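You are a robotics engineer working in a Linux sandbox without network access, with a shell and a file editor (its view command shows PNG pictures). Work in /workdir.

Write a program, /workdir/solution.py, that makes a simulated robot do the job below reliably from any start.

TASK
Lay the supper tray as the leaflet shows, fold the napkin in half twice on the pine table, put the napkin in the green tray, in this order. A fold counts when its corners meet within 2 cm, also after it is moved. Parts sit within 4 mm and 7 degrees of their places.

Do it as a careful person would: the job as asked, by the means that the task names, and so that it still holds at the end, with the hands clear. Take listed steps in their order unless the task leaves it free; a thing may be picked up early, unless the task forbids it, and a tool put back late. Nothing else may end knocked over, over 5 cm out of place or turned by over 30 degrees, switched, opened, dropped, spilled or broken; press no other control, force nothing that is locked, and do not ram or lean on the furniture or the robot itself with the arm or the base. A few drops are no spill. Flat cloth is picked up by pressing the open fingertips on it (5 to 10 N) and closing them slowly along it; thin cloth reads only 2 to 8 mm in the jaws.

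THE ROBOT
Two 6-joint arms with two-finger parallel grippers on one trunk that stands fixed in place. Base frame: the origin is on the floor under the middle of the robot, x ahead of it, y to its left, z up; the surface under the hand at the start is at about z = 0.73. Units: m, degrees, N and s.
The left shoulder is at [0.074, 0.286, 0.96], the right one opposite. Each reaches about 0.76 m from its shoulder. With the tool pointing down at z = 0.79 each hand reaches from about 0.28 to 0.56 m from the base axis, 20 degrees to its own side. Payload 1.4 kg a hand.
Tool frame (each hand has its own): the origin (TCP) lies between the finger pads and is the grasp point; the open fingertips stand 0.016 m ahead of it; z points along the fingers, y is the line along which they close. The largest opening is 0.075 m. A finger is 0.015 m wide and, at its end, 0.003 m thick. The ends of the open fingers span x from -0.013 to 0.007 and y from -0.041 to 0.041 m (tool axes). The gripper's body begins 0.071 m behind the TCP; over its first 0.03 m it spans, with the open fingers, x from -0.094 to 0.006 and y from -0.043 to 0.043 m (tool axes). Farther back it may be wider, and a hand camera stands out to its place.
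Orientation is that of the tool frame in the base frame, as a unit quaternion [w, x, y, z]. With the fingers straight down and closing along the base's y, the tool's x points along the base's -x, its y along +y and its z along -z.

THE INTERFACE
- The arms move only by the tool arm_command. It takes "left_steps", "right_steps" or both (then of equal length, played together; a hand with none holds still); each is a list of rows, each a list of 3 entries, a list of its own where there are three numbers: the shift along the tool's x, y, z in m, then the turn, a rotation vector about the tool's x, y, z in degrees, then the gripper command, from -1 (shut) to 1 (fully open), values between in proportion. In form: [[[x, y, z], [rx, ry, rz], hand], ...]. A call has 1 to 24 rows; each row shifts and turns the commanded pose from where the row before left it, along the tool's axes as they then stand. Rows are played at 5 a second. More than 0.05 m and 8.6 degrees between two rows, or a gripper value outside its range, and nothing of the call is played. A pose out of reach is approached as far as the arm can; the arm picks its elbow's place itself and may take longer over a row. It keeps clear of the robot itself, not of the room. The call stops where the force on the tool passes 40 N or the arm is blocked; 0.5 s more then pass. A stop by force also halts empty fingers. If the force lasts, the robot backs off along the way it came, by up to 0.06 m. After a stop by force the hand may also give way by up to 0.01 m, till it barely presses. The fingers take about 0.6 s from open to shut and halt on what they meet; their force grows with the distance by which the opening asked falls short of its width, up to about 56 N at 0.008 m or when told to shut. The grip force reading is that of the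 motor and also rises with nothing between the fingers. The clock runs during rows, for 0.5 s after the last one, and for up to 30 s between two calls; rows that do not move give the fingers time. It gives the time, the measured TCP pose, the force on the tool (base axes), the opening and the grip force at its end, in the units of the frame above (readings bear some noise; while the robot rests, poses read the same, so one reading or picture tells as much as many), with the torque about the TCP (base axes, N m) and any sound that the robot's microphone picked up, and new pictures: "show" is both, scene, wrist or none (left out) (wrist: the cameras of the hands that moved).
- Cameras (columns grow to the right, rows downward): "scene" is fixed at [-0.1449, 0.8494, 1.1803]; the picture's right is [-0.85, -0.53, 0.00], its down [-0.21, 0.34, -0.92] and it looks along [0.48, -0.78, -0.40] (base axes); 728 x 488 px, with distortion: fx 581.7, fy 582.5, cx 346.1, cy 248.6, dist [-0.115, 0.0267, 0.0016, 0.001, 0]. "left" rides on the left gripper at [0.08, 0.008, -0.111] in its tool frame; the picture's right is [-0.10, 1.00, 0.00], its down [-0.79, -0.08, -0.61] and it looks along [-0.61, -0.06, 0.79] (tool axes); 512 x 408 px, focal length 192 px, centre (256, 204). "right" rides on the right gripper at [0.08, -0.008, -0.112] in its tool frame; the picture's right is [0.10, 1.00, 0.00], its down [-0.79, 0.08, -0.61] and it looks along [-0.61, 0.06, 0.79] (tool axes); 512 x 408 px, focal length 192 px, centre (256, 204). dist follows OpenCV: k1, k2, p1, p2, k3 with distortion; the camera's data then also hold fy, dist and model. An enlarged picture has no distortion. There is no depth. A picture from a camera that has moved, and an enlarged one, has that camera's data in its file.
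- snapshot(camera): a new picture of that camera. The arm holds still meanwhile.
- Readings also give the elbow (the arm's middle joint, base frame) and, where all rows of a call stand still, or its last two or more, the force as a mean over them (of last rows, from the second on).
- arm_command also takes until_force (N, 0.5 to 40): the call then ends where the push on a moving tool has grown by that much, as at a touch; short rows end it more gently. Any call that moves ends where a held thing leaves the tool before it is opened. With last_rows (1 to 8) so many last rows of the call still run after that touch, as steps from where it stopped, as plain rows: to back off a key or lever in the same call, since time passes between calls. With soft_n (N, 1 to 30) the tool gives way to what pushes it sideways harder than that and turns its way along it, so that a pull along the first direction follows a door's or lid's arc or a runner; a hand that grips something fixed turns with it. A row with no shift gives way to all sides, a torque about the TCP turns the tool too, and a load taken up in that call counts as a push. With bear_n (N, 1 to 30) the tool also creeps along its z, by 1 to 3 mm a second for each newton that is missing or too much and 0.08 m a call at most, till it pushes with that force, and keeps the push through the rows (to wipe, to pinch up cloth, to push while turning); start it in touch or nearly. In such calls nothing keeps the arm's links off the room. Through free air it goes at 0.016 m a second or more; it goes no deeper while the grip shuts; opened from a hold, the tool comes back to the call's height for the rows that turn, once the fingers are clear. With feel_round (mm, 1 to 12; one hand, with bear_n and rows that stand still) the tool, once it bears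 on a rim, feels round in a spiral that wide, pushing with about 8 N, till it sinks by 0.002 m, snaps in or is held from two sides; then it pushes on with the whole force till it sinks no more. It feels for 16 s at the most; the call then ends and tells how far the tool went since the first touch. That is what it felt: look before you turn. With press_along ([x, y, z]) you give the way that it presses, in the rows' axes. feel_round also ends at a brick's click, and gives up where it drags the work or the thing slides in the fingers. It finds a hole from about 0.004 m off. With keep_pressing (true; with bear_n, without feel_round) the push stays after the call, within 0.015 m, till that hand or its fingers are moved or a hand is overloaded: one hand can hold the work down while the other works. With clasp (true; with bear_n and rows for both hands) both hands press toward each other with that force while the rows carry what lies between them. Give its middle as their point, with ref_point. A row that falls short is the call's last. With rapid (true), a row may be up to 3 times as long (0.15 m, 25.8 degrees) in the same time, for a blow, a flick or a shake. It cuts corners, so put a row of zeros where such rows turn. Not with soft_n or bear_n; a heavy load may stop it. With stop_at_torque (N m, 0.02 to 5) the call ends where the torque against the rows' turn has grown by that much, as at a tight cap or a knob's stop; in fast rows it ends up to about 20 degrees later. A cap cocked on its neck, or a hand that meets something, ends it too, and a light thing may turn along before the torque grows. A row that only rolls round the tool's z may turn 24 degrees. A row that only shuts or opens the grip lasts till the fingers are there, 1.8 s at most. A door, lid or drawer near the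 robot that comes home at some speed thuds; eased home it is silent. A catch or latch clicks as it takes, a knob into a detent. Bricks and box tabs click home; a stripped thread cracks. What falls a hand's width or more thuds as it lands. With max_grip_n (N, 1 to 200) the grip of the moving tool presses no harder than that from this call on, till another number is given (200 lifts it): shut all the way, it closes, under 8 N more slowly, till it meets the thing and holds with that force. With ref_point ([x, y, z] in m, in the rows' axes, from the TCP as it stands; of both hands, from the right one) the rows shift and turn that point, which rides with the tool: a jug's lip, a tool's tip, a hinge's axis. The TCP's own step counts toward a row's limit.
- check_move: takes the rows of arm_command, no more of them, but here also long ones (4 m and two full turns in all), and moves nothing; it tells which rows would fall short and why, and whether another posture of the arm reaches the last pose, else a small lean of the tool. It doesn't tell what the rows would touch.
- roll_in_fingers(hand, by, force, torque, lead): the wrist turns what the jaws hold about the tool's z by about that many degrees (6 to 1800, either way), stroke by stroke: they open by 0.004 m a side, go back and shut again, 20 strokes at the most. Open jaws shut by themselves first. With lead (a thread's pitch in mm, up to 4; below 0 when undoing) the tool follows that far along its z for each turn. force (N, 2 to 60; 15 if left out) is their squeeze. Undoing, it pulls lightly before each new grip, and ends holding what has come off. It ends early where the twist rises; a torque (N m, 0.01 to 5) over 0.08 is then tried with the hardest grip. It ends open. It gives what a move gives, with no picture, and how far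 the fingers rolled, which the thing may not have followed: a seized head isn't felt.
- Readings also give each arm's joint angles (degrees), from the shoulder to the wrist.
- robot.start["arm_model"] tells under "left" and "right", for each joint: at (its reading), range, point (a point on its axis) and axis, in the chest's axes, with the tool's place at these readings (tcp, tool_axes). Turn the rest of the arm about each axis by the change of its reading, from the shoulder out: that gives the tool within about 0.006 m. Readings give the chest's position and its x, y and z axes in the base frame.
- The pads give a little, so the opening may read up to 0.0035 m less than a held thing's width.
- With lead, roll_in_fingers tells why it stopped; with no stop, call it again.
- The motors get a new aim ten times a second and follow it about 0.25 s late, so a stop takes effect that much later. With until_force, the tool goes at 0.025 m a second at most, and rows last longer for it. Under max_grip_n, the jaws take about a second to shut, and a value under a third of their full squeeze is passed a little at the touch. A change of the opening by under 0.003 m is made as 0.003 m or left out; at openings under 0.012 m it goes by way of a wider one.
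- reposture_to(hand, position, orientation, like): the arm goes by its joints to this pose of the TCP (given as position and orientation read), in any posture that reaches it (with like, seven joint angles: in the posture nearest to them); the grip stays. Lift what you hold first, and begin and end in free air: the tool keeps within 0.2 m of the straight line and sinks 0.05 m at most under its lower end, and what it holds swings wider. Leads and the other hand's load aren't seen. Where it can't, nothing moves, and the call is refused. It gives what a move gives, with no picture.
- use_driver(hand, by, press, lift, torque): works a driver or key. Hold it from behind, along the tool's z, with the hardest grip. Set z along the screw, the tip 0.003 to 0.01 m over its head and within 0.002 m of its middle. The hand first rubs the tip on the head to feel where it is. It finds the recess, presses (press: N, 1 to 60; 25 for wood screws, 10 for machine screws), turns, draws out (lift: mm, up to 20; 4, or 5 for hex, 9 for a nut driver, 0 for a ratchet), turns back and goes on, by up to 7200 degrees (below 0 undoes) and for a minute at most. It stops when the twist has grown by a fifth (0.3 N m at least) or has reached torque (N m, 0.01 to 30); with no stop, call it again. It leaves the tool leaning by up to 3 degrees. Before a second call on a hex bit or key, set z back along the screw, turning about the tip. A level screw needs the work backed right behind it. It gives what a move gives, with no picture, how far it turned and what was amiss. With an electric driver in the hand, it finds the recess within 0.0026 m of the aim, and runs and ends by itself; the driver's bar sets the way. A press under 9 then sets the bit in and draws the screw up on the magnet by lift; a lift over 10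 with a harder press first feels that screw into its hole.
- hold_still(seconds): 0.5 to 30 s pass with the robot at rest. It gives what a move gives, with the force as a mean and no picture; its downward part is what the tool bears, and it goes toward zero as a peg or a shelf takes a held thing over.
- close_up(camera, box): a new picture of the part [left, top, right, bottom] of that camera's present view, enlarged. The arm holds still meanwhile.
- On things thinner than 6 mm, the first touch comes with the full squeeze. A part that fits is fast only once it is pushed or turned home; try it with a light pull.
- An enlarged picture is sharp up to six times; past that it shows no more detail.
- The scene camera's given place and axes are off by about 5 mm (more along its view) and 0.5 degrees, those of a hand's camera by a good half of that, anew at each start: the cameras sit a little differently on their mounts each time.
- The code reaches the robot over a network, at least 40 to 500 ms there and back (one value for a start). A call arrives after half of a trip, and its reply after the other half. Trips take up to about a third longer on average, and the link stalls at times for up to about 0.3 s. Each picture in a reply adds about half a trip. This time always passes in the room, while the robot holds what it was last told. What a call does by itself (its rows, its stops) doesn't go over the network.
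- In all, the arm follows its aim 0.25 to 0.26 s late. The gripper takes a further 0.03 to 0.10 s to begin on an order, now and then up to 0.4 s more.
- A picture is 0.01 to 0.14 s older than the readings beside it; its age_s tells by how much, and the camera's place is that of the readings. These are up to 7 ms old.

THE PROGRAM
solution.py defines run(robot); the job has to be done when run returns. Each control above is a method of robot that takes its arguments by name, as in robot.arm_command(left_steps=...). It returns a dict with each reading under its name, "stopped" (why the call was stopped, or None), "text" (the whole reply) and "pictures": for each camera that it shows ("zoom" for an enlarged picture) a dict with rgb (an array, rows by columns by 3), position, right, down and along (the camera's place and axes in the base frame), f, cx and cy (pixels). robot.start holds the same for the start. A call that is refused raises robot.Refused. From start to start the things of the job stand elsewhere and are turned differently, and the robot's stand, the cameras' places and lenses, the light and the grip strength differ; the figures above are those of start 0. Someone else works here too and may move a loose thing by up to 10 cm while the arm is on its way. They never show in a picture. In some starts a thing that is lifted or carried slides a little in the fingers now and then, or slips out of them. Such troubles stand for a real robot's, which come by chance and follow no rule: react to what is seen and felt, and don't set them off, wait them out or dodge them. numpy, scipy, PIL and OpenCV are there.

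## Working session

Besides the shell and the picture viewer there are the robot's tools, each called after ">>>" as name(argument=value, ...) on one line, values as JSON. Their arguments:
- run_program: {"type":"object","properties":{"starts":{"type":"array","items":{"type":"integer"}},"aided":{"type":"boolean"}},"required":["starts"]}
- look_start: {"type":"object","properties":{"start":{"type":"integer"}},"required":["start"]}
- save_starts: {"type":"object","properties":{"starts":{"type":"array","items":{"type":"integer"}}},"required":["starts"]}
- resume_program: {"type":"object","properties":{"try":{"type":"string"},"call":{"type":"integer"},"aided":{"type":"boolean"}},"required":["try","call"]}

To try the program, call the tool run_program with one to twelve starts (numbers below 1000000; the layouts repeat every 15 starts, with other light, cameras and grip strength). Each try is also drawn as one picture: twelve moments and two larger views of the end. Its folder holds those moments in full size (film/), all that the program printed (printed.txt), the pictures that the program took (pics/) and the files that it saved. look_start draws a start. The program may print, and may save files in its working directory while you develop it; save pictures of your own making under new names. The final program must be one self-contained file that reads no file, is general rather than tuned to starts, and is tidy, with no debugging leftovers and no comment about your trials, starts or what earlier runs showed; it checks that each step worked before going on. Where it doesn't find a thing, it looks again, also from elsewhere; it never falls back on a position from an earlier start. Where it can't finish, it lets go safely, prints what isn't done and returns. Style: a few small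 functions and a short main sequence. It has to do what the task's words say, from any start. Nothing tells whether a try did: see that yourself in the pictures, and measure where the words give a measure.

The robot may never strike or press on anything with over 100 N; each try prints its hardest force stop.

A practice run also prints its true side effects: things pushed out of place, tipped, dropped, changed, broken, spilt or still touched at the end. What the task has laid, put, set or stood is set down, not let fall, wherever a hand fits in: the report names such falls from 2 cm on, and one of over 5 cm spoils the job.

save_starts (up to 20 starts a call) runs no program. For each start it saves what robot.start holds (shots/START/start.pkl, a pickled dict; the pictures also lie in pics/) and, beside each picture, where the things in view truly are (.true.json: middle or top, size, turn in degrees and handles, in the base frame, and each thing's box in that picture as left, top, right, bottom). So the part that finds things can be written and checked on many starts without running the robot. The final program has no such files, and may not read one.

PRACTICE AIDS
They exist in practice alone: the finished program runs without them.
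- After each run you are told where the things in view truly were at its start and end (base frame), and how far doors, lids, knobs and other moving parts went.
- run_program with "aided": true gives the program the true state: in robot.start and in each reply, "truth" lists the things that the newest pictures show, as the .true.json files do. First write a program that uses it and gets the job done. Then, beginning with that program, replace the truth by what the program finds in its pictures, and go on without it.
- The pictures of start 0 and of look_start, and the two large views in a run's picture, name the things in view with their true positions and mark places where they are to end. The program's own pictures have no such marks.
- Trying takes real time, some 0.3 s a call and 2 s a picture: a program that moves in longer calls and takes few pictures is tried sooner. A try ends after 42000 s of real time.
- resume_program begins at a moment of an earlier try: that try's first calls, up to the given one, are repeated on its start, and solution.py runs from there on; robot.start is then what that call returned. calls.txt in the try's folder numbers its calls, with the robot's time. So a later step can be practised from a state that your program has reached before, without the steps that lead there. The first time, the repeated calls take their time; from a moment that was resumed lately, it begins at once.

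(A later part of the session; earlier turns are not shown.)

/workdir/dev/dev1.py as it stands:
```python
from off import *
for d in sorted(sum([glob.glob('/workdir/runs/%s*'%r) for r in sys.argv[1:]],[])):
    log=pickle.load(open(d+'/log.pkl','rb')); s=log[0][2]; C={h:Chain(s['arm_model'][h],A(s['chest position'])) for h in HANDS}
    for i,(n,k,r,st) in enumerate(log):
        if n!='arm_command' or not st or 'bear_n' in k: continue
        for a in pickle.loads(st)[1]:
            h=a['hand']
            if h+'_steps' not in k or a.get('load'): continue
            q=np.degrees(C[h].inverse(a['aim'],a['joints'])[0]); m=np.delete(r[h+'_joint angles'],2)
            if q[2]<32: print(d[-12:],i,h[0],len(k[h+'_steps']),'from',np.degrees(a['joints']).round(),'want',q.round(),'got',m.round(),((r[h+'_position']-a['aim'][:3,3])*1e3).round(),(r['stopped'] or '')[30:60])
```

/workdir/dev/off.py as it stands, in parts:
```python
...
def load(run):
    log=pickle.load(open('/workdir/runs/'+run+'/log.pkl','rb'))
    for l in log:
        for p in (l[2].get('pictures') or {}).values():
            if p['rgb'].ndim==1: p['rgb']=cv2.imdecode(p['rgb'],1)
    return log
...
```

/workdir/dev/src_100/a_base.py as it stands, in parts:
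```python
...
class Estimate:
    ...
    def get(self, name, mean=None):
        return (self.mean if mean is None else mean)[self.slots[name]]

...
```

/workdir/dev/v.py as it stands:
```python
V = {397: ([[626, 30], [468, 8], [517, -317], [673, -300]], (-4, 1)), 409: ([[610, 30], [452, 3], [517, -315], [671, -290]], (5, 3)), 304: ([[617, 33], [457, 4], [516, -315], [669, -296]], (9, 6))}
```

```bash
cd /workdir; cat src/j_folding.py src/k_main.py
```

```text
# ---------------------------------------------------------------- folding the napkin

GATHERING = 0.049    # the opening from which the jaws gather the first fold
INSET = 0.016        # how far from the napkin's sides they do so


def extent(values):
    if len(values) < 10:
        raise Failed("the napkin's edge is not in sight")
    return np.quantile(values, (0.002, 0.998))


def ends_of(view, frame, height=0.0):
    """Where the napkin begins and ends along this frame's y axis."""
    x, y = cloth_points(from_above(view, TABLE + height), frame).T
    TRACE("NOTE ends", np.round(extent(y[np.abs(x) < 0.02]) * 1e3))  # DEV
    return extent(y[np.abs(x) < 0.02])


def end_of_strip(view, frame, side):
    """How far the middle of the strip's left (1) or right (-1) end lies from this frame's origin."""
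    x, y = cloth_points(from_above(view), frame).T
    edge = extent(y[np.abs(x) < 0.02])[int(side > 0)]
    near, far = extent(x[np.abs(y - edge + side * 0.025) < 0.01])
    middle = (2 * (min(near, far - 0.148) + NAPKIN / 4) + far - NAPKIN / 4) / 3    # the far hem is seen at a slant
    TRACE("NOTE end", round(middle * 1e3), round(edge * 1e3))  # DEV
    return np.array([np.clip(middle, -0.02, 0.02), edge, 0])


def side_of(view, frame):
    """Of the napkin's side at this frame's origin: where it begins and ends along x, and where it lies along y."""
    masks = from_above(view)
    masks["cloth"] = ndimage.binary_dilation(masks["cloth"], iterations=7, mask=masks["pale"])    # seen flat, it pales
    x, y = cloth_points(masks, frame).T
    outward = y * view.arm.side
    near, far = extent(x[(outward < -0.02) & (outward > -0.06)])
    TRACE("side", view.arm.hand, round(near * 1e3), round(far * 1e3))  # DEV
    return near, far, view.arm.side * extent(outward[np.abs(x) < 0.03])[1]


def from_side(arm, frame, spot):
    """The tool's pose at this spot when it faces the napkin's side as squarely as the arm's reach allows."""
    for yaw in (90, 83, 76):
        with contextlib.suppress(Failed):
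            choices = [frame[:3, :3] @ pointing(-arm.side * yaw, tilt) for tilt in range(5, 41, 5)]
            return tips_at(spot, reaching(arm, [spot, spot + HOVER * UP], choices, GATHERING))
    raise Failed("the napkin is out of reach")


def aim_at_middle(arms, frame, biases):
    """The hands' poses on the middles of the napkin's two sides, and how much of each side's length is in rucks."""
    sides = {arm: frame @ pose((0, arm.side * NAPKIN / 2, 0)) for arm in arms}
    targets = {arm: from_side(arm, frame, apply(sides[arm], (0, -arm.side * INSET, CLOTH))) for arm in arms}
    rucks = {}
    for (arm, view), bias in zip(hover(targets, GATHERING).items(), biases):
        near, far, edge = side_of(view, sides[arm])
        if abs(edge) > 0.025 or abs(near + far) > 0.06:
            spread_napkin(arms, rucked=True)
            raise Failed("the napkin's side is not where it was seen")
        spot = apply(sides[arm], ((near + far) / 2 + bias, edge - arm.side * INSET, CLOTH))
        targets[arm] = from_side(arm, frame, spot)
        rucks[arm] = NAPKIN - (far - near)
    return targets, rucks


def pinch_ridge(frame, targets):
    """Pinch up a ridge across the napkin; how much farther ahead than it should each side then begins and ends."""
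    press(targets, 9)
    for arm in targets:
        feel_height(arm, CLOTH)
    rub(targets, 0.018)
    TRACE("napkin", "gathered")  # DEV
    ease_off(targets, 0.005, 0.011)
    reply = shut(list(targets), 0.009, show="wrist")
    TRACE("napkin", "pinched")  # DEV
    sides = [side_of(look(arm, reply), pose(tip(arm) + arm.side * INSET * frame[:3, 1], frame[:3, :3]))[:2]
             for arm in targets]
    return np.subtract(sides, (0.015 - NAPKIN / 2, NAPKIN / 2 - 0.021)).T


def take_by_middle(arms):
    """Spread the napkin and pinch up its middle line, one hand at each side; its frame and the hands' poses."""
    biases = np.zeros(2)
    for leeway in np.linspace(0, 0.005, 9):    # each try leaves a crease
        frame = spread_napkin(arms, rucked=leeway > 0)
        targets, rucks = aim_at_middle(arms, frame, biases)
        rucked = {arm: targets[arm] for arm in arms if not -0.018 < rucks[arm] < 0.01 + 4 * leeway}
        if not rucked:
            short, skews = pinch_ridge(frame, targets)
            # Where much of a side's near half seems to be missing, the green tray hides it.
            even = max([np.ptp([*skews, 0]), *short[short < 0.045]]) < 0.0095 + leeway
            if even and all(0.0004 < arm.opening < 0.004 for arm in arms):
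                return frame, targets
            biases = np.clip(biases + 0.004 * np.sign(skews) * (np.abs(skews) > 0.008), -0.005, 0.005)
        print("Trying the first fold again:", "the napkin is rucked" if rucked else "its middle line was missed")
        smooth(rucked or targets)
    raise Failed("the fingers do not get hold of the napkin's middle line")


def rub(targets, opening):
    """Slowly close or open the fingers while they press at these poses."""
    stroke({arm: [(target, width, arm.load) for width in np.linspace(arm.asked, opening, 7)[1:]]
            for arm, target in targets.items()})


def smooth(targets):
    """Draw a ridge flat by opening the fingers while they press on either side of it."""
    grip(list(targets), 0.032)
    press(targets, 9)
    rub(targets, WIDE)
    TRACE("napkin", "smoothed")  # DEV
    ease_off(targets, 0.01, 0.03, HOVER)


def place_for_strip(arm):
    """Where the napkin is to lie after its first fold: beyond the tray, its left end in easy reach of this arm."""
    def strain(middles, yaw):
        wrist = middles + (apply(flat_pose(0, 0, 0, yaw), (-0.085, 0.14, 0)) - arm.chain.points[0])[:2]
        too_far = np.maximum(np.linalg.norm(wrist, axis=1) - 0.455, 0)
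        return (0.0004 * yaw) ** 2 + 0.015 * (middles[:, 1] - wish[1, 3]) ** 2 + 0.013 * too_far ** 2

    gaps = {"green tray": 0.05, "tray": 0.022, "stand": 0.025, "leaflet": 0.005}
    wish = flat_pose(arm.estimate.get("tray")[0] + 0.22, -0.125)
    return free_place(arm.estimate, (0.1, NAPKIN / 2), gaps, wish, strain)[0]


def fold_across(arms):
    """The first fold: lift the napkin by its middle line and lay it down with both halves trailing."""
    estimate, place = arms[0].estimate, place_for_strip(arms[1])
    TRACE("NOTE strip", np.round(place[:2, 3] - [estimate.get("tray")[0], 0], 3), round(yaw_of(place[:3, 0])))  # DEV
    frame, targets = take_by_middle(arms)
    axes = {arm: frame[:3, :3].T @ targets[arm][:3, :3] for arm in arms}
    half = np.linalg.norm(tip(arms[0]) - tip(arms[1])) / 2 + 0.001
    hem = apply(place, np.linspace((0.1, -half, 0.005), (0.1, half, 0.005), 9))
    run = np.clip(min(box_gaps(estimate, hem + 0.05 * UP, ["leaflet"]).min() - 0.045,
                      0.66 - np.linalg.norm((hem[0] - arms[1].chain.points[0])[:2])), 0, 0.04)
    TRACE("NOTE strip", "run", round(run * 1e3))  # DEV

    def station(arm, base, x, height, lean):
        point = apply(base, (x, arm.side * half, height))
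        leans = sorted(range(0, 61, 5), key=lambda other: abs(other - lean))
        return tips_at(point, reaching(arm, [point], [base[:3, :3] @ leaned(axes[arm], AHEAD, a) for a in leans], 0))

    move({arm: [shifted(arm.tool(), 0.04 * UP), station(arm, frame, 0, 0.175, 10),
                station(arm, place, 0.1 + run, 0.17, 40)] for arm in arms}, step=0.02)
    check_held(arms)
    # On this arc the cloth stays taut, so its hems trail and can't buckle under.
    way = [(0.095 + run, 0.15, 40), (0.0, 0.128, 40), (-0.052, 0.085, 35), (-0.078, 0.035, 25), (-0.09, 0.012, 25)]
    move({arm: [station(arm, place, *stop) for stop in way] for arm in arms}, step=0.02)
    check_held(arms)
    move({arm: [shifted(arm.tool(), (-0.002, 0, 0.004))] for arm in arms}, opening=0.016)
    move({arm: [shifted(arm.tool(), by) for by in ((-0.006, 0, 0.025), (0, 0, 0.075))] for arm in arms}, step=0.015)
    expect_napkin(arms, place[:3, 3])


def layer_left(arm, end):
    """Whether cloth still lies flat beyond the outer finger, which then has taken the top layer alone."""
    beyond = np.abs((GRID - tip(arm)[:2]) @ end[:2, :2] - (0.015, 0.021)) < (0.01, 0.007)
    return from_above(glance(arm))["cloth"][beyond.all(axis=2)].mean() > 0.5


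def scoop_end(arm, end):
    """Gather both layers at this frame's origin: one finger holds them down, the other sweeps in from the table.

    It tells the hand's axes, and the frame of the strip's end as it was last seen.
    """
    wide, narrow, force, depth = 0.052, 0.022, 6, 0.044
    axes = reaching(arm, [apply(end, (0, -0.02, height)) for height in (0, HOVER)],
                    [end[:3, :3] @ pointing(0, tilt) for tilt in range(20, 36, 2)], wide)

    def sweep(opening):
        rolled = leaned(axes, -end[:3, 1], np.degrees(step / opening))
        return finger_at(apply(end, (0, -depth, 2 * CLOTH)), rolled, -end[:3, 1], opening)

    # A thin hold means that the cloth slid away under the inner finger, so that finger is then set lower.
    for step, thinnest, straight_hem in ((0.002, 0.00205, 1), (0.001, 0.0018, 0), (0.0014, 0.0014, 0)):
        end = end @ pose(end_of_strip(hover({arm: sweep(wide)}, wide)[arm], end, 1) * (straight_hem, 1, 1))
        press({arm: sweep(wide)}, force)
        feel_height(arm, CLOTH)
        TRACE("tips", arm)  # DEV
        stroke({arm: [(sweep(opening), opening, force) for opening in np.linspace(wide, narrow, 8)[1:]]})
        ease_off({arm: advanced(arm.tool(), 0.3 * difference(arm.tool(), sweep(narrow)))}, 0.004, 0.008)
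        TRACE("tips", arm)  # DEV
        shut([arm], 0.007)
        for _ in range(3):
            if arm.opening > 0.004:    # the hem stands across the jaws; it turns when they move off it
                grip([arm], 0.018, 2)
                steer({arm: shifted(arm.tool(), 0.006 * end[:3, 0])})
                shut([arm], 0.007)
                thinnest = min(thinnest, 0.0018)
                TRACE("NOTE unjam", round(arm.opening * 1e3, 1))  # DEV
        TRACE("tips", arm)  # DEV
        TRACE("picture0", arm)  # DEV
        TRACE("napkin", "scooped")  # DEV
        if thinnest < arm.opening < 0.004 and not layer_left(arm, end):
            return axes, end
        grip([arm], narrow, 2)
        move({arm: [shifted(arm.tool(), HOVER * UP)]}, step=0.012)
    raise Failed("the fingers do not hold the two layers neatly")


def find_folded(arms, shares, within):
    """The frame of the napkin, which should be folded to these shares of its depth and width."""
    corners, model = find_napkin(arms)[0], SQUARE * (*shares, 0) * NAPKIN / 2
    frame = frame_of(corners, model)
    if np.linalg.norm(corners - apply(frame, model), axis=1).max() > within:
        raise Failed("the napkin's corners do not meet")
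    return frame


def crease(arm, edge, spots, yaw, opening):
    """Press the fold at this frame's origin flat, with the fingertips at these spots."""
    def target(x, y):
        point = apply(edge, (x, y, 3 * CLOTH))
        choices = [edge[:3, :3] @ pointing(yaw, tilt) for tilt in (10, 15, 20, 25, 30, 35, 5)]
        return {arm: tips_at(point, reaching(arm, [point, point + HOVER * UP], choices, opening))}

    edge = edge @ pose(ends_of(hover(target(0, -0.02), opening)[arm], edge, 0.008)[1] * LEFT)
    for spot in spots:
        move({arm: [shifted(target(*spot)[arm], 0.04 * UP)]})
        press(target(*spot), 8)
        ease_off(target(*spot), 0.01, 0.025, 0.04)


def stripe_gaps(view, end):
    """Where along this frame's x axis the stripe next to the napkin's open end is covered or bent."""
    x, y = ((GRID[from_above(view, TABLE + 4 * CLOTH)["white"]] - end[:2, 3]) @ end[:2, :2]).T
    bins, lines = np.linspace(-0.06, 0.06, 16), []
    for skew in np.arange(-0.25, 0.26, 0.05):
        cells = np.histogram2d(x, y - skew * x, (bins, np.linspace(0.018, 0.066, 13)))[0]
        lines += list((cells[:, 1:] + cells[:, :-1]).T > 0)
    return bins[1:][~max(lines, key=np.sum)] - 0.004


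def skim(arm, way, opening):
    """Go down from the first of these poses to the second, and on through the others close above the cloth."""
    move({arm: way[:1]}, opening=opening)
    move({arm: way[1:2]}, step=0.012)
    steer({arm: way[1]})
    move({arm: way[2:]}, step=0.008)


def lay_wings(arm, end):
    """Where a corner of the top layer stays turned back, hook a finger under it and tip it over; the end's frame."""
    arc = np.array([(0.03, 0.105, 0.06), (0.03, 0.105, 0.011), (0.04, 0.062, 0.01), (0.045, 0.055, 0.022),
                    (0.047, 0.04, 0.029), (0.05, 0.02, 0.022), (0.05, 0.005, 0.012), (0.05, -0.02, 0.011),
                    (0.05, -0.02, 0.06)])
    choices = [leaned(pointing(0, tilt), -LEFT, lean) for lean in (20, 10, 0) for tilt in (20, 15, 25, 30, 10, 35, 5)]
    side = 0
    for _ in range(4):
        above = apply(end, (0, 0.04, 0.04))
        axes = reaching(arm, [above + HOVER * UP], [end[:3, :3] @ pointing(0, tilt) for tilt in (20, 25, 30)], 0.016)
        view = look(arm, move({arm: [tips_at(above + HOVER * UP, axes)]}, opening=0.016, show="wrist"))
        end = end @ pose(ends_of(view, end)[0] * LEFT)
        gaps = stripe_gaps(view, end)
        TRACE("NOTE gaps", np.round(gaps * 1e3))  # DEV
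        TRACE("napkin", "wings")  # DEV
        if not len(gaps):
            break
        side = -side if side and np.ptp(gaps) > 0.06 else np.copysign(1, gaps.mean())
        points = apply(end, arc * (side, 1, 1))
        axes = reaching(arm, points, [end[:3, :3] @ choice for choice in choices], 0)
        skim(arm, [tips_at(point, axes) for point in points], 0.0)
    return end


def press_corner(arm, end):
    """Stroke the outermost corner out and press it down, as it may have been bent."""
    points = apply(end, [(0.035, 0.055, 0.05), (0.035, 0.055, 0.011), (0.063, 0.022, 0.01)])
    axes = reaching(arm, points, [end[:3, :3] @ pointing(0, tilt) for tilt in (20, 15, 25, 30, 10, 35, 5)], 0.028)
    skim(arm, [tips_at(point, axes) for point in points], 0.028)
    target = tips_at(points[-1] - 0.007 * UP, axes)
    stroke({arm: [(target, arm.asked, force) for force in (0, 3, 6, 8, 8)]})
    ease_off({arm: target}, 0.01, 0.025, HOVER)


def fold_along(arms):
    """The second fold: roll the strip's left end over to its right end, low above the cloth, and stroke it out."""
    left, right = arms
    strip = find_folded(arms, (0.48, 1), 0.02)
    TRACE("napkin", "FOLD1")  # DEV
    move({left: [lookout(0.3, 0.2, 1.02, -10, 15)]})
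    # Left round, the first fold is a stiff tube that would wind up instead of bending over.
    first_fold = strip @ flat_pose(-0.24 * NAPKIN, 0.08, 0, 90)
    crease(right, first_fold, [(x, -0.012) for x in (-0.05, -0.03, 0.03, 0.05)], -90, 0.04)
    TRACE("napkin", "pressed")  # DEV
    axes, taken = scoop_end(right, strip @ pose(NAPKIN / 2 * LEFT))
    beyond, end = (tip(right) - taken[:3, 3]) @ strip[:3, 0], strip @ pose(-NAPKIN / 2 * LEFT)
    last = reaching(right, [apply(end, (0, y, 0.01)) for y in (-0.02, 0.04)],
                    [end[:3, :3] @ pointing(0, tilt) for tilt in (20, 25, 30, 15)], 0.016)

    def station(y, height):
        point, share = apply(end, (beyond + 0.001, y, height)), np.interp(y, (0.12, 0.25), (1, 0))
        return tips_at(point, reaching(right, [point], [turn(share * turn_of(last @ axes.T)) @ axes], 0))

    way = [(0.279, 0.034), (0.244, 0.052), (0.14, 0.052), (0.08, 0.045)]
    for stops in (way, way[-1:], way[-1:]):
        reply = move({right: [station(*stop) for stop in stops]}, step=0.012, show="wrist")
        check_held([right])
        slid = end_of_strip(look(right, reply), end, -1)
        end = end @ pose(slid)
        if slid[1] > -0.012:
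            break
    # The farther the other end has slid toward the hand, the more cloth hangs beyond the jaws.
    surplus = np.clip(NAPKIN - 0.013 - (taken - end)[:3, 3] @ strip[:3, 1], 0, 0.02)
    TRACE("NOTE surplus", round(surplus * 1e3, 1))  # DEV
    move({right: [station(0.0455 + surplus, 0.045), station(0.0335 + surplus, 0.018)]}, step=0.012)
    TRACE("napkin", "down")  # DEV
    move({right: [station(0.0315 + surplus, 0.013)]}, step=0.006, opening=0.016)
    move({right: [station(-0.0225, 0.011), station(-0.0225, 0.06)]}, step=0.012)
    end = lay_wings(right, end)
    press_corner(right, end)
    expect_napkin(arms, apply(end, (0, NAPKIN / 4, 0)))
    TRACE("scene", apply(end, (0, 0.08, 0)), 0.14)  # DEV


def take_by_fold(arm, edge):
    """Slide one finger under the fold at this frame's origin and shut the other on it; the hand's tilt."""
    wide, lift, outward = 0.04, 0.027, edge[:3, 1]
    axes = reaching(arm, [apply(edge, (0, y, z)) for y, z in ((-0.03, 0.02), (0, 0.02), (0, 0.02 + HOVER))],
                    [edge[:3, :3] @ leaned(pointing(0, tilt), -LEFT, lean)
                     for lean in (58, 52, 45) for tilt in np.arange(5, 41, 2.5)], wide)

    def below(y, height=0.002, opening=wide, flatter=0):
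        return finger_at(apply(edge, (0, y, height)), leaned(axes, -outward, flatter), outward, opening)

    more = next((more for more in (8, 4) if ease_of(arm, below(-0.008, lift, 0, more), 0) > 0.7), 0)
    TRACE("NOTE more", more)  # DEV
    # A thin hold has only the outer layer. A fold that has no overhang gets one when its foot is pushed in.
    for depth, thinnest in ((0.019, 0.00185), (0.029, 0.0016), (0.036, 0.001)):
        fold = ends_of(hover({arm: below(0.012)}, wide)[arm], edge, 0.008)[1]
        if abs(fold) > 0.03:
            raise Failed("the fold is not where it was seen")
        press({arm: below(fold + 0.01)}, 2.5)
        felt = (arm.tool() - below(0))[2, 3]
        stroke({arm: [(below(fold + y, felt + 0.002), wide, 0.3) for y in np.linspace(0.01, -depth - 0.003, 6)]})
        TRACE("drift", "under", {arm: below(fold - depth, felt + 0.002)})  # DEV
        TRACE("tips", arm)  # DEV
        # The better the jaws are in line with the cloth, the less they roll its outer layer round the fold.
        rows = [(0.008, wide, more / 2)] + [(lift - 0.3 * width, width, more) for width in np.linspace(wide, 0, 7)]
        stroke({arm: [(below(fold - depth, felt + height, width, flatter), width, 0)
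                      for height, width, flatter in rows]})
        TRACE("tips", arm)  # DEV
        TRACE("HELD", round(arm.opening * 1e3, 1))  # DEV
        TRACE("napkin", "held")  # DEV
        if arm.opening > thinnest:
            return np.degrees(np.arcsin(edge[:3, 0] @ axes[:, 2]))
        grip([arm], wide, 2)
        move({arm: [below(fold + 0.015, felt + lift)]}, step=0.015)
    raise Failed("the fingers do not get hold of the fold")


def draw_into_tray(arm, tilt):
    """Draw the napkin over the green tray's rim, its open end trailing, and lay it down inside."""
    green = arm.estimate.where("green tray")

    def station(y, height, lean):
        for ahead, back, raised in itertools.product((0, 0.01, 0.025), range(0, 41, 8), (0, 12, 24)):
            axes = green[:3, :3] @ leaned(pointing(0, tilt - back), -LEFT, lean - raised)
            target = tips_at(apply(green, (ahead, y, height)), axes)
            if ease_of(arm, target, 0.016) > 0.6 and allowed(arm, [shifted(target, -0.005 * AHEAD)], arm.asked):
                TRACE("station", ahead, back, raised)  # DEV
                return target
        raise Failed("the green tray is out of reach")

    move({arm: [shifted(arm.tool(), (0, 0.02, 0.03))]}, step=0.012)
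    for stop in [(-0.17, 0.075, 42), (-0.07, 0.065, 42), (0, 0.055, 42), (0.066, 0.04, 30), (0.07, 0.025, 25)]:
        move({arm: [station(*stop)]}, step=0.016)
        check_held([arm])
    TRACE("scene", tip(arm) - (0, 0.06, 0.02), 0.17)  # DEV
    TRACE("napkin", "carried")  # DEV
    grip([arm], 0.016, 2)
    for stop in [(0.1, 0.07, 25), (0.08, 0.13, 12)]:
        move({arm: [station(*stop)]}, step=0.02)


def put_away(arms):
    """Crease the napkin's last fold, take it there and put it in the green tray."""
    left, right = arms
    edge = find_folded(arms, (0.48, 0.51), 0.027) @ pose(NAPKIN / 4 * LEFT)
    TRACE("napkin", "FOLD2")  # DEV
    crease(right, edge, [(x, -0.02) for x in (0.04, -0.04, 0)], 0, 0.014)    # so that it can't roll when it is gripped
    TRACE("napkin", "creased")  # DEV
    if np.linalg.norm((edge[:3, 3] - left.chain.points[0])[:2]) > 0.655:    # too far for the left hand
        spot = apply(edge, (0, -0.025, 2 * CLOTH))
        pull({right: [(spot, spot + 0.06 * edge[:3, 1])]})
        edge = edge @ pose(0.06 * LEFT)
        TRACE("napkin", "drawn")  # DEV
    move({right: [shifted(right.tool(), (-0.035, 0, 0.065)), lookout(0.33, -0.33, 0.95, 20, 5)]})
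    TRACE("scene", edge[:3, 3], 0.12)  # DEV
    draw_into_tray(left, take_by_fold(left, edge))
    inside = np.abs(cloth_points(overview(arms), left.estimate.where("green tray"))).max(axis=1) < GREEN_HALF + 0.01
    TRACE("NOTE inside", round(inside.mean(), 3), len(inside))  # DEV
    TRACE("scene", left.estimate.get("green tray")[:3], 0.14)  # DEV
    TRACE("napkin", "TRAY")  # DEV
    if inside.mean() < 0.95:
        raise Failed("the napkin is not inside the green tray")


# ---------------------------------------------------------------- the job

def leave_cloth(arms):
    """Open the fingers and raise the hands that are near the table."""
    rows = {}
    for arm in arms:
        if tip(arm)[2] < CLEAR:
            arm.load, eased = 0.0, advanced(arm.aim, difference(arm.aim, arm.reading) / 2)
            rows[arm] = [(eased, arm.asked)] + [(shifted(arm.reading, height * UP), max(arm.asked, 0.02))
                                                for height in (0.003, 0.006, 0.02, 0.04, 0.06)]
    if rows:
        play(rows)


def attempt(step, arms):
    """Do a step with the napkin, and try again if it fails."""
    for tries_left in reversed(range(4)):
        try:
            return step(arms)
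        except Failed as trouble:
            leave_cloth(arms)
            if not tries_left:
                raise
            print(f"Trying again: {trouble}")


def lay_tray(arms):
    left, right = arms
    move({left: [lookout(0.33, 0.4, 0.93, 0)]})
    search(right, list(VESSELS))
    for name in VESSELS:
        lay(right, name, seen=True)
    travel(right, shifted(right.tool(), HOVER * UP), WIDE)
    expect_napkin(arms, sum(left.estimate.get(name)[:3] for name in TRAYS) / 2 + 0.12 * AHEAD)
    attempt(spread_napkin, arms)    # it may cover a chopstick
    move({left: [shifted(left.tool(), 0.05 * LEFT), lookout(0.33, 0.4, 0.93, 0)]})
    for name in STICKS:
        lay(right, name)
    for tries in range(6):
        square_sticks(right, seen=tries > 0)
        wrong = misplaced(right, min(0.0034 + 0.0002 * tries, 0.004))
        TRACE("final", right)  # DEV
        if not wrong:
            return
        for name in wrong:
            if tries % 3 == 2 or not in_place(right.estimate, name, 0.0034, across=0.5):
                # Close up, a chopstick is seen at a slant, so part of its offset along its length would come again.
                along = offset_of(right.estimate, name)[1, 3]
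                lay(right, name, True, np.clip(-0.6 * along, -0.0025, 0.0025) * (name in STICKS and abs(along) < 0.008))
    raise Failed(f"the {wrong[0]} is not in its place")


def run(robot):
    estimate = Estimate()
    arms = [Arm(robot, hand, estimate) for hand in HANDS]
    TRACE("arms", arms)  # DEV
    undone = ["laying the tray", "the first fold", "the second fold", "putting the napkin in the green tray"]
    try:
        survey(arms)
        lay_tray(arms)
        for step in (fold_across, fold_along, put_away):
            undone.pop(0)
            attempt(step, arms)
    except (Failed, robot.Refused) as trouble:
        print(f"Not done: {', '.join(undone)} ({trouble})")
        TRACE("why")  # DEV
        for arm in arms:
            with contextlib.suppress(robot.Refused):
                let_go(arm)
```

```bash
cd /workdir; cat dev/x.sh; cat dev/e45.py; cat dev/build.py; grep -n "def \|^[A-Z]* =" dev/lib0.py dev/dev1.py 2>/dev/null | head -40; sed -n 150,182p runs/106_start469/calls.txt | cut -c1-150
```

```text
#!/bin/bash
# x.sh exp.py 'V-dict' states...
echo "V = $2" > /workdir/dev/v.py; e=$1; shift; shift; python3 /workdir/dev/build.py $e+v.py "$@"
def main(r):
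    arms, k = resume(r); left, right = arms; right.asked = 0.0
    corners = np.c_[A(V[k][0]) / 1e3, [TABLE] * 4]
    strip = frame_of(corners, SQUARE * (0.48, 1, 0) * NAPKIN / 2)
    G = globals()
    def scoop(arm, end):
        axes = reaching(arm, [apply(end, (0, -0.02, height)) for height in (0, HOVER)], [end[:3, :3] @ pointing(0, tilt) for tilt in range(20, 36, 2)], 0.052)
        end = end @ pose((*(A(V[k][1]) / 1e3), 0)); TRACE('tips', arm)
        print('   NOTE layer_left', layer_left(arm, end)); TRACE('napkin', 'scooped')
        return axes, end
    old = G['find_folded'], G['crease']
    G.update(find_folded=lambda *a: strip, crease=lambda *a: None, scoop_end=scoop)
    fold_along(arms)
    G.update(find_folded=old[0], crease=old[1])
    edge = find_folded(arms, (0.48, 0.51), 0.05) @ pose(NAPKIN / 4 * LEFT)
    TRACE('napkin', 'FOLD2')
    crease(right, edge, [(x, -0.02) for x in (0.04, -0.04, 0)], 0, 0.014)
    TRACE('napkin', 'creased')
"""build.py final | build.py a.py+b.py+.. [RUN:CALL ...] -> solution.py ; RUN:CALL embeds the state after that call (resume(r) restores it)"""
import sys,glob,pickle,zlib,base64,numpy as np
src=''.join(open(f).read() for f in sorted(glob.glob('/workdir/src/*.py')))
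a=sys.argv[1:]
if a==['final']: out=''.join(l for l in src.splitlines(True) if not l.rstrip().endswith('# DEV')).rstrip()+'\n'
else:
    out=src+open('/workdir/dev/head.py').read(); B={}
    for x in a[1:]:
        run,call=x.split(':'); log=pickle.load(open('/workdir/runs/%s/log.pkl'%run.replace('_','_start'),'rb')); call=int(call)
        s={k:v for k,v in log[0][2].items() if k not in('truth','text')}
        s['pictures']={c:{**p,'rgb':np.zeros_like(p['rgb'])} for c,p in s['pictures'].items()}
        T={}
        for e in log[:call+1]:
            for t in e[2].get('truth') or []: T[t['name']]=t
        r=[e[2] for e in log[:call+1] if 'left_position' in e[2]][-1]
        B[int(run.split('_')[1])]=(list(r['left_position'])+list(r['right_position']),base64.b64encode(zlib.compress(pickle.dumps((s,log[call+1][3],T)))).decode())
    out+='\nBLOBS=%r\n'%B
    if a: out+=''.join(open('/workdir/dev/'+f).read() for f in a[0].split('+'))
compile(out,'solution.py','exec'); open('/workdir/solution.py','w').write(out); print(len(out.splitlines()),'lines')
dev/lib0.py:4:def ori(yaw=0,tilt=0,roll=0):
dev/lib0.py:6:def quat(q): return Rot.from_quat([q[1],q[2],q[3],q[0]]).as_matrix()
dev/lib0.py:7:def proj(c,p):
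dev/lib0.py:16:    def __init__(s,robot):
dev/lib0.py:18:    def __getattr__(s,n):
dev/lib0.py:19:        def f(**k):
dev/lib0.py:22:    def save(s): pickle.dump(s.log,open('log.pkl','wb'))
dev/lib0.py:24:    def __init__(s,robot):
dev/lib0.py:26:    def pose(s,h): return np.array(s.r.last[h+'_position']),quat(s.r.last[h+'_orientation'])
dev/lib0.py:27:    def go(s,step=0.03,turn=7,n=1,rest=1,verbose=True,**kw):
dev/lib0.py:50:def run(robot):
150 183.5 s arm_command
151 184.5 s arm_command
152 185.5 s arm_command
153 186.5 s arm_command
154 187.5 s arm_command
155 188.4 s arm_command
156 189.4 s arm_command
157 190.4 s arm_command
158 191.4 s arm_command
159 192.4 s arm_command
160 193.4 s arm_command
161 194.3 s arm_command
162 195.3 s arm_command
163 196.1 s arm_command
164 198.5 s arm_command
165 198.6 s close_up
166 201.2 s arm_command
167 206.1 s arm_command
168 207.2 s arm_command
169 209.0 s arm_command
170 211.4 s arm_command
171 213.1 s arm_command
172 216.5 s arm_command
173 221.3 s arm_command
174 222.6 s arm_command
175 224.4 s arm_command
176 226.4 s arm_command
177 228.0 s arm_command
178 231.4 s arm_command
179 235.2 s arm_command
180 236.5 s arm_command
181 238.3 s arm_command
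182 240.9 s arm_command
```

```bash
cd /workdir; cat dev/head.py | cut -c1-230; cat dev/e33.py | cut -c1-200 | head -20; python3 - <<'E'
import pickle,numpy as np
for run in ('106_start469','105_start439','098_start349'):
    log=pickle.load(open(f'/workdir/runs/{run}/log.pkl','rb'))
    print(run)
    n=0
    for i,e in enumerate(log):
        for t in e[2].get('truth') or []:
            if t['name']=='napkin' and 130<i<260 and 'left' in e[2].get('pictures',{}) and 'right' in e[2].get('pictures',{}) and e[2]['left_position'][2]>0.9:
                n+=1
                if n<9: print(i,{k:(np.round(np.array(v)*1e3).astype(int).tolist()) for k,v in t.items() if k in('corners',)} or t.keys())
E
```

```text
# ================================================================ dev harness
import sys, pickle, time, traceback, base64, zlib
np.set_printoptions(linewidth=200, suppress=True, precision=4)
A = np.array
class Rec:
    def __init__(s, robot):
        s.r = robot; s.start = robot.start; s.Refused = robot.Refused; s.log = [('start', {}, robot.start, None)]; s.last = dict(robot.start); s.arms = []; s.T = {}; s.note(robot.start); s.extra = {}; s.t0 = time.time()
    def note(s, r):
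        st = [t for t in r.get('truth') or [] if t['name'] == 'long chopstick']
        if st: s.T['sticks'] = st
        for t in r.get('truth') or []: s.T[t['name']] = t
    def state(s):
        if not s.arms: return None
        e = s.arms[0].estimate
        return pickle.dumps((e.__dict__, [{k: v for k, v in a.__dict__.items() if k not in ('robot', 'estimate', 'chain')} for a in s.arms], s.extra))
    def __getattr__(s, n):
        def f(**k):
            st = s.state()
            if time.time() - s.t0 > 2700: raise RuntimeError('wall time')
            try: r = getattr(s.r, n)(**k)
            except s.Refused: print('REFUSED', n, k); s.log.append((n, k, {'pictures': {}}, st)); raise
            s.last.update(r); s.note(r)
            q = dict(r); q['pictures'] = {c: {**p, 'rgb': cv2.imencode('.jpg', p['rgb'], [cv2.IMWRITE_JPEG_QUALITY, 94, cv2.IMWRITE_JPEG_SAMPLING_FACTOR, cv2.IMWRITE_JPEG_SAMPLING_FACTOR_444])[1].ravel()} for c, p in (r.get('pictu
            s.log.append((n, k, q, st))
            o = {a: b for a, b in k.items() if not a.endswith('_steps') and b != 'none'}
            if 't' in r and n != 'snapshot':
                print('#%d t=%.1f' % (len(s.log) - 1, r['t']), o or '', r.get('stopped') or '', *['%s%d %s F%s o=%.1f g=%.0f' % (h[0], len(k[h + '_steps']), np.round(r[h + '_position'], 3), r[h + '_force'], r[h + '_opening'] * 1e3
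            elif n == 'check_move': 'fall short' in r['text'] and print('#%d' % (len(s.log) - 1), r['text'][:110])
            else: print('#%d' % (len(s.log) - 1), n, o)
            return r
        return f
REC = [None]
def TRACE(kind, *a):
    if kind == 'fit':
        view, name, mean, points, pixels, found, matched, res = a
        d = difference(view.arm.tool(), view.arm.tool(mean=mean)); e = view.arm.estimate
        print('   fit', view.arm.hand[0], name, len(found), int(found.sum()), int(matched), round(float(np.median(abs(res))), 2), 'arm', np.round(d[:3] * 1e3, 1), np.round(np.degrees(d[3:]), 1), 'at', np.round(e.get(name, mean)[:3
    elif kind == 'final':
        for n in PLACES: print('FINAL', end=''); TRACE('error', a[0], n)
        print()
    elif kind == 'picture0': a[0].robot.snapshot(camera=a[0].hand)
    elif kind == 'why': traceback.print_exc(file=sys.stdout)
    elif kind == 'arms': REC[0].arms = a[0]
    elif kind == 'picture': a[0].robot.snapshot(camera=a[0].hand); TRACE('error', *a)
    elif kind == 'error':
        arm, n = a; e = arm.estimate; T = REC[0].T
        if 'supper tray' not in T: return
        tr = T['supper tray']; W = np.linalg.inv(flat_pose(*tr['centre'][:2], TABLE, tr['yaw'] + 90)); L = np.linalg.inv(e.where('tray')) @ e.where(n)
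        h = VESSELS[n].height / 2 if n in VESSELS else 0; c = apply(L, [0, 0, h])
        t = T[n] if n in VESSELS else min(T['sticks'], key=lambda t: np.linalg.norm(apply(W, t['centre']) - c))
        print('   ERR', n, 'est-true', np.round((c - apply(W, t['centre'])) * 1e3, 1), 'true-place', np.round((apply(W, t['centre']) - PLACES[n] - UP * h) * 1e3, 1), 'tilt', round(lean_of(L), 1), t.get('tilt'), 'yaw', round(yaw_of
    elif kind == 'drift': print('   drift', a[0], *['%s%s' % ((d[:3] * 1e3).round(1), np.degrees(d[3:]).round(1)) for d in (difference(g, m.tool()) for m, g in a[1].items())])
    elif kind == 'tips': a[0].robot.close_up(camera=a[0].hand, box=[126, 70, 386, 278])
    elif kind == 'napkin':
        t = REC[0].T.get('napkin')
        if t: print('  napkin', a[0], t['own_corners'], t['top_z'], t['lies_open'])
    elif kind == 'corners':
        t = REC[0].T.get('napkin'); print('   corners', (a[0][:, :2] * 1e3).round().astype(int).tolist(), *[(np.array(x) * 1).tolist() for x in a[1:]])
        if t: print('  napkin seen', t['own_corners'], t['top_z'], t['lies_open'])
    elif kind == 'caught':
        T = REC[0].T
        if 'napkin' in T: g = T['green tray']; print('   NOTE caught', np.round(apply(np.linalg.inv(flat_pose(*g['centre'][:2], TABLE, g['yaw'] + 90)), T['napkin']['own_corners'][2]) * 1e3), g['centre'], g['yaw'], g.get('tilt'))
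    elif kind == 'scene': scene_zoom(*a)
    elif kind == 'truth':
        for n in a:
            t = REC[0].T.get(n)
            for t in (t if isinstance(t, list) else [t] if t else []): print('   TRUTH', n, {k: v for k, v in t.items() if k not in ('name', 'box', 'size', 'corners')})
    else: print('  ', kind, *a)
def scene_zoom(p, w):
    r = REC[0]; c = r.start['pictures']['scene']; d = A(p) - c['position']
    x, y = d @ c['right'] / (d @ c['along']), d @ c['down'] / (d @ c['along']); s = 1 + c['dist'][0] * (x * x + y * y)
    u = A([c['f'] * x * s + c['cx'], c['f'] * y * s + c['cy']]); h = w * c['f'] / np.linalg.norm(d); H, W = c['rgb'].shape[:2]
    try: r.close_up(camera='scene', box=[int(max(0, u[0] - h)), int(max(0, u[1] - h * .67)), int(min(W, u[0] + h)), int(min(H, u[1] + h * .67))])
    except r.Refused as e: print(e)
def resume(rec):
    now = rec.start; k = min(BLOBS, key=lambda k: np.linalg.norm(np.r_[now['left_position'], now['right_position']] - BLOBS[k][0]))
    start, state, T = pickle.loads(zlib.decompress(base64.b64decode(BLOBS[k][1]))); rec.start = start; rec.T = {**T, **rec.T}; rec.log[0] = ('start', {}, {**start, 'truth': list(T.values())}, None)
    e, arms_state, rec.extra = pickle.loads(state); est = Estimate(); arms = [Arm(rec, h, est) for h in HANDS]; est.__dict__.update(e)
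    for a, d in zip(arms, arms_state): a.__dict__.update(d); a.aim = a.reading; a.load = 0; a.asked = a.opening * (a.opening > .009)
    rec.arms = arms
    return arms, k
_run = globals().get('run')
def run(robot):
    sys.stdout = open('out.txt', 'w', buffering=1)
    rec = REC[0] = Rec(robot); t0 = time.time(); c0 = time.process_time()
    try: (globals().get('main') or _run)(rec)
    except Exception: traceback.print_exc(file=sys.stdout)
    finally: pickle.dump(rec.log, open('log.pkl', 'wb')); print('wall', time.time() - t0, 'cpu', time.process_time() - c0)

def main(r):
    arms, k = resume(r); arm, right = arms
    estimate = arm.estimate
    corners, clear = find_napkin(arms)
    foot, force = pose(corners[1], estimate.where("green tray")[:3, :3]), V['n']
    def rel(): return np.round(apply(np.linalg.inv(foot), tip(arm)) * 1e3)
    def beside_wall(opening, lean, gap):
        return foot @ finger_at(np.array([V['x'], -gap, CLOTH]), leaned(pointing(0, 10), -LEFT, lean), LEFT, opening)
    lean, wide = V['lean'], V['wide']
    hover({arm: beside_wall(wide, lean, V['gap'])}, wide)
    press({arm: beside_wall(wide, lean, V['gap'])}, force)
    print('RESULT press', rel(), r.last['left_wrist_torque'])
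    TRACE('tips', arm)
    stroke({arm: [(beside_wall(opening, lean, V['gap'] - V['feed']), opening, force) for opening in np.linspace(wide, 0.016, 8)[1:]]})
    print('RESULT gathered', rel(), r.last['left_wrist_torque'], arm.opening)
    TRACE('tips', arm)
    stroke({arm: [(beside_wall(opening, lean, V['gap'] - V['feed']), opening, V['n2']) for opening in (0.008, 0, 0)]})
    print('RESULT shut', rel(), arm.opening)
    TRACE('tips', arm)
106_start469
136 {'corners': [[395, -105, 730], [696, -159, 731], [727, 163, 731], [418, 146, 746]]}
142 {'corners': [[419, 150, 745], [415, -151, 731], [730, -165, 731], [717, 158, 731]]}
166 {'corners': [[413, 81, 760], [397, -115, 731], [702, -159, 731], [701, 165, 731]]}
172 {'corners': [[397, 139, 731], [405, -131, 731], [705, -150, 731], [691, 169, 731]]}
178 {'corners': [[393, 118, 743], [417, -142, 731], [720, -153, 731], [687, 164, 731]]}
184 {'corners': [[385, 113, 741], [408, -151, 731], [717, -149, 731], [682, 169, 731]]}
190 {'corners': [[393, 94, 737], [413, -173, 731], [725, -148, 731], [674, 168, 731]]}
196 {'corners': [[393, 106, 739], [406, -158, 731], [720, -150, 731], [679, 168, 731]]}
105_start439
137 {'corners': [[394, -104, 731], [697, -156, 731], [724, 167, 731], [412, 134, 740]]}
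143 {'corners': [[382, 118, 737], [424, -162, 731], [729, -144, 731], [693, 173, 731]]}
149 {'corners': [[383, 113, 731], [419, -169, 731], [732, -145, 731], [693, 173, 731]]}
155 {'corners': [[382, 107, 731], [420, -174, 731], [733, -145, 731], [693, 172, 731]]}
161 {'corners': [[382, 108, 731], [419, -173, 731], [732, -146, 731], [692, 172, 731]]}
257 {'corners': [[382, 108, 731], [419, -173, 731], [732, -146, 731], [692, 172, 731]]}
098_start349
138 {'corners': [[377, -68, 731], [680, -149, 731], [715, 174, 731], [432, 151, 735]]}
144 {'corners': [[432, 151, 735], [416, -151, 731], [729, -179, 731], [722, 144, 731]]}
150 {'corners': [[432, 147, 735], [412, -169, 731], [735, -175, 731], [710, 147, 731]]}
156 {'corners': [[413, -168, 731], [736, -184, 731], [707, 138, 731], [432, 147, 735]]}
176 {'corners': [[392, -129, 731], [706, -173, 731], [717, 151, 731], [431, 122, 734]]}
182 {'corners': [[389, 119, 741], [403, -148, 731], [714, -148, 731], [680, 163, 731]]}
188 {'corners': [[395, 104, 741], [407, -172, 731], [719, -150, 731], [680, 163, 732]]}
194 {'corners': [[408, 117, 743], [414, -160, 731], [725, -167, 731], [695, 147, 732]]}
```

```bash
cd /workdir; python3 - <<'E'
import pickle,numpy as np,cv2
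out=[]
for run,calls in (('106_start469',(172,178,190)),('105_start439',(143,149,161)),('098_start349',(182,188,200))):
    log=pickle.load(open(f'/workdir/runs/{run}/log.pkl','rb'))
    row=[]
    for c in calls:
        p=log[c][2]['pictures']['left']; im=cv2.imdecode(p['rgb'],1)
        # rectify to table
        xs=np.linspace(0.78,0.33,380); ys=np.linspace(0.25,-0.2,380)
        X,Y=np.meshgrid(xs,ys,indexing='ij'); P=np.stack([X,Y,np.full_like(X,.732)],-1)-p['position']
        z=P@p['along']; u=p['f']*(P@p['right'])/z+p['cx']; v=p['f']*(P@p['down'])/z+p['cy']
        w=cv2.remap(im,u.astype('f4'),v.astype('f4'),cv2.INTER_CUBIC)[:,:,::-1].copy()
        cv2.putText(w,f'{run[-3:]}:{c}',(4,18),0,.6,(0,255,255),2); row.append(w)
    out.append(np.hstack(row))
cv2.imwrite('/workdir/dev/m1.jpg',np.vstack(out))
E
```

```text
Traceback (most recent call last):
  File "<stdin>", line 7, in <module>
KeyError: 'left'
```

View /workdir/dev/m1.jpg

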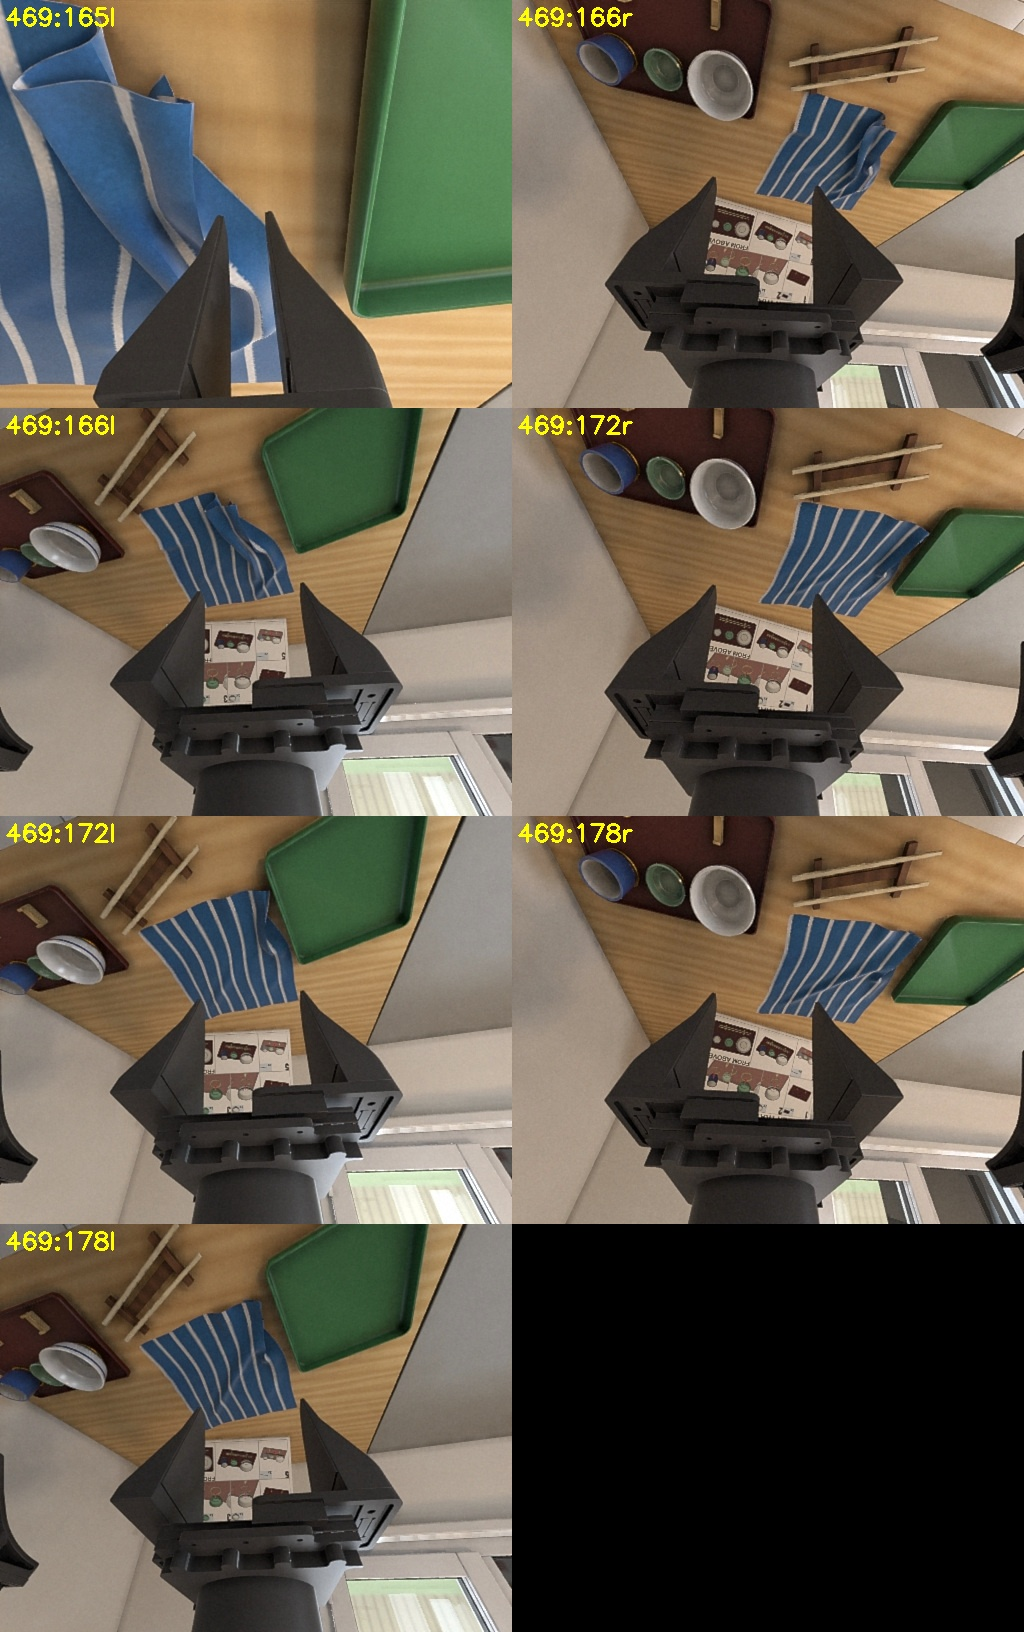

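```bash
cd /workdir; cat > dev/rect.py <<'E'
import pickle,numpy as np,cv2,sys
out=[]
for a in sys.argv[1:]:
    run,calls=a.split(':'); log=pickle.load(open('/workdir/runs/%s/log.pkl'%run.replace('_','_start'),'rb'))
    row=[]
    for c in map(int,calls.split(',')):
        while 'left' not in log[c][2].get('pictures',{}): c+=1
        p=log[c][2]['pictures']['left']; im=cv2.imdecode(p['rgb'],1)
        xs=np.linspace(0.78,0.33,380); ys=np.linspace(0.25,-0.2,380)
        X,Y=np.meshgrid(xs,ys,indexing='ij'); P=np.stack([X,Y,np.full_like(X,.732)],-1)-p['position']
        z=P@p['along']; u=p['f']*(P@p['right'])/z+p['cx']; v=p['f']*(P@p['down'])/z+p['cy']
        w=cv2.remap(im,u.astype('f4'),v.astype('f4'),cv2.INTER_CUBIC)[:,:,::-1].copy()
        cv2.putText(w,f'{run[-3:]}:{c}',(4,18),0,.6,(0,255,255),2); row.append(w)
    out.append(np.hstack(row))
cv2.imwrite('/workdir/dev/m1.jpg',np.vstack(out))
E
python3 dev/rect.py 106_469:172,178,190 105_439:143,149,161 098_349:182,188,194
```

```text
(no output)
```

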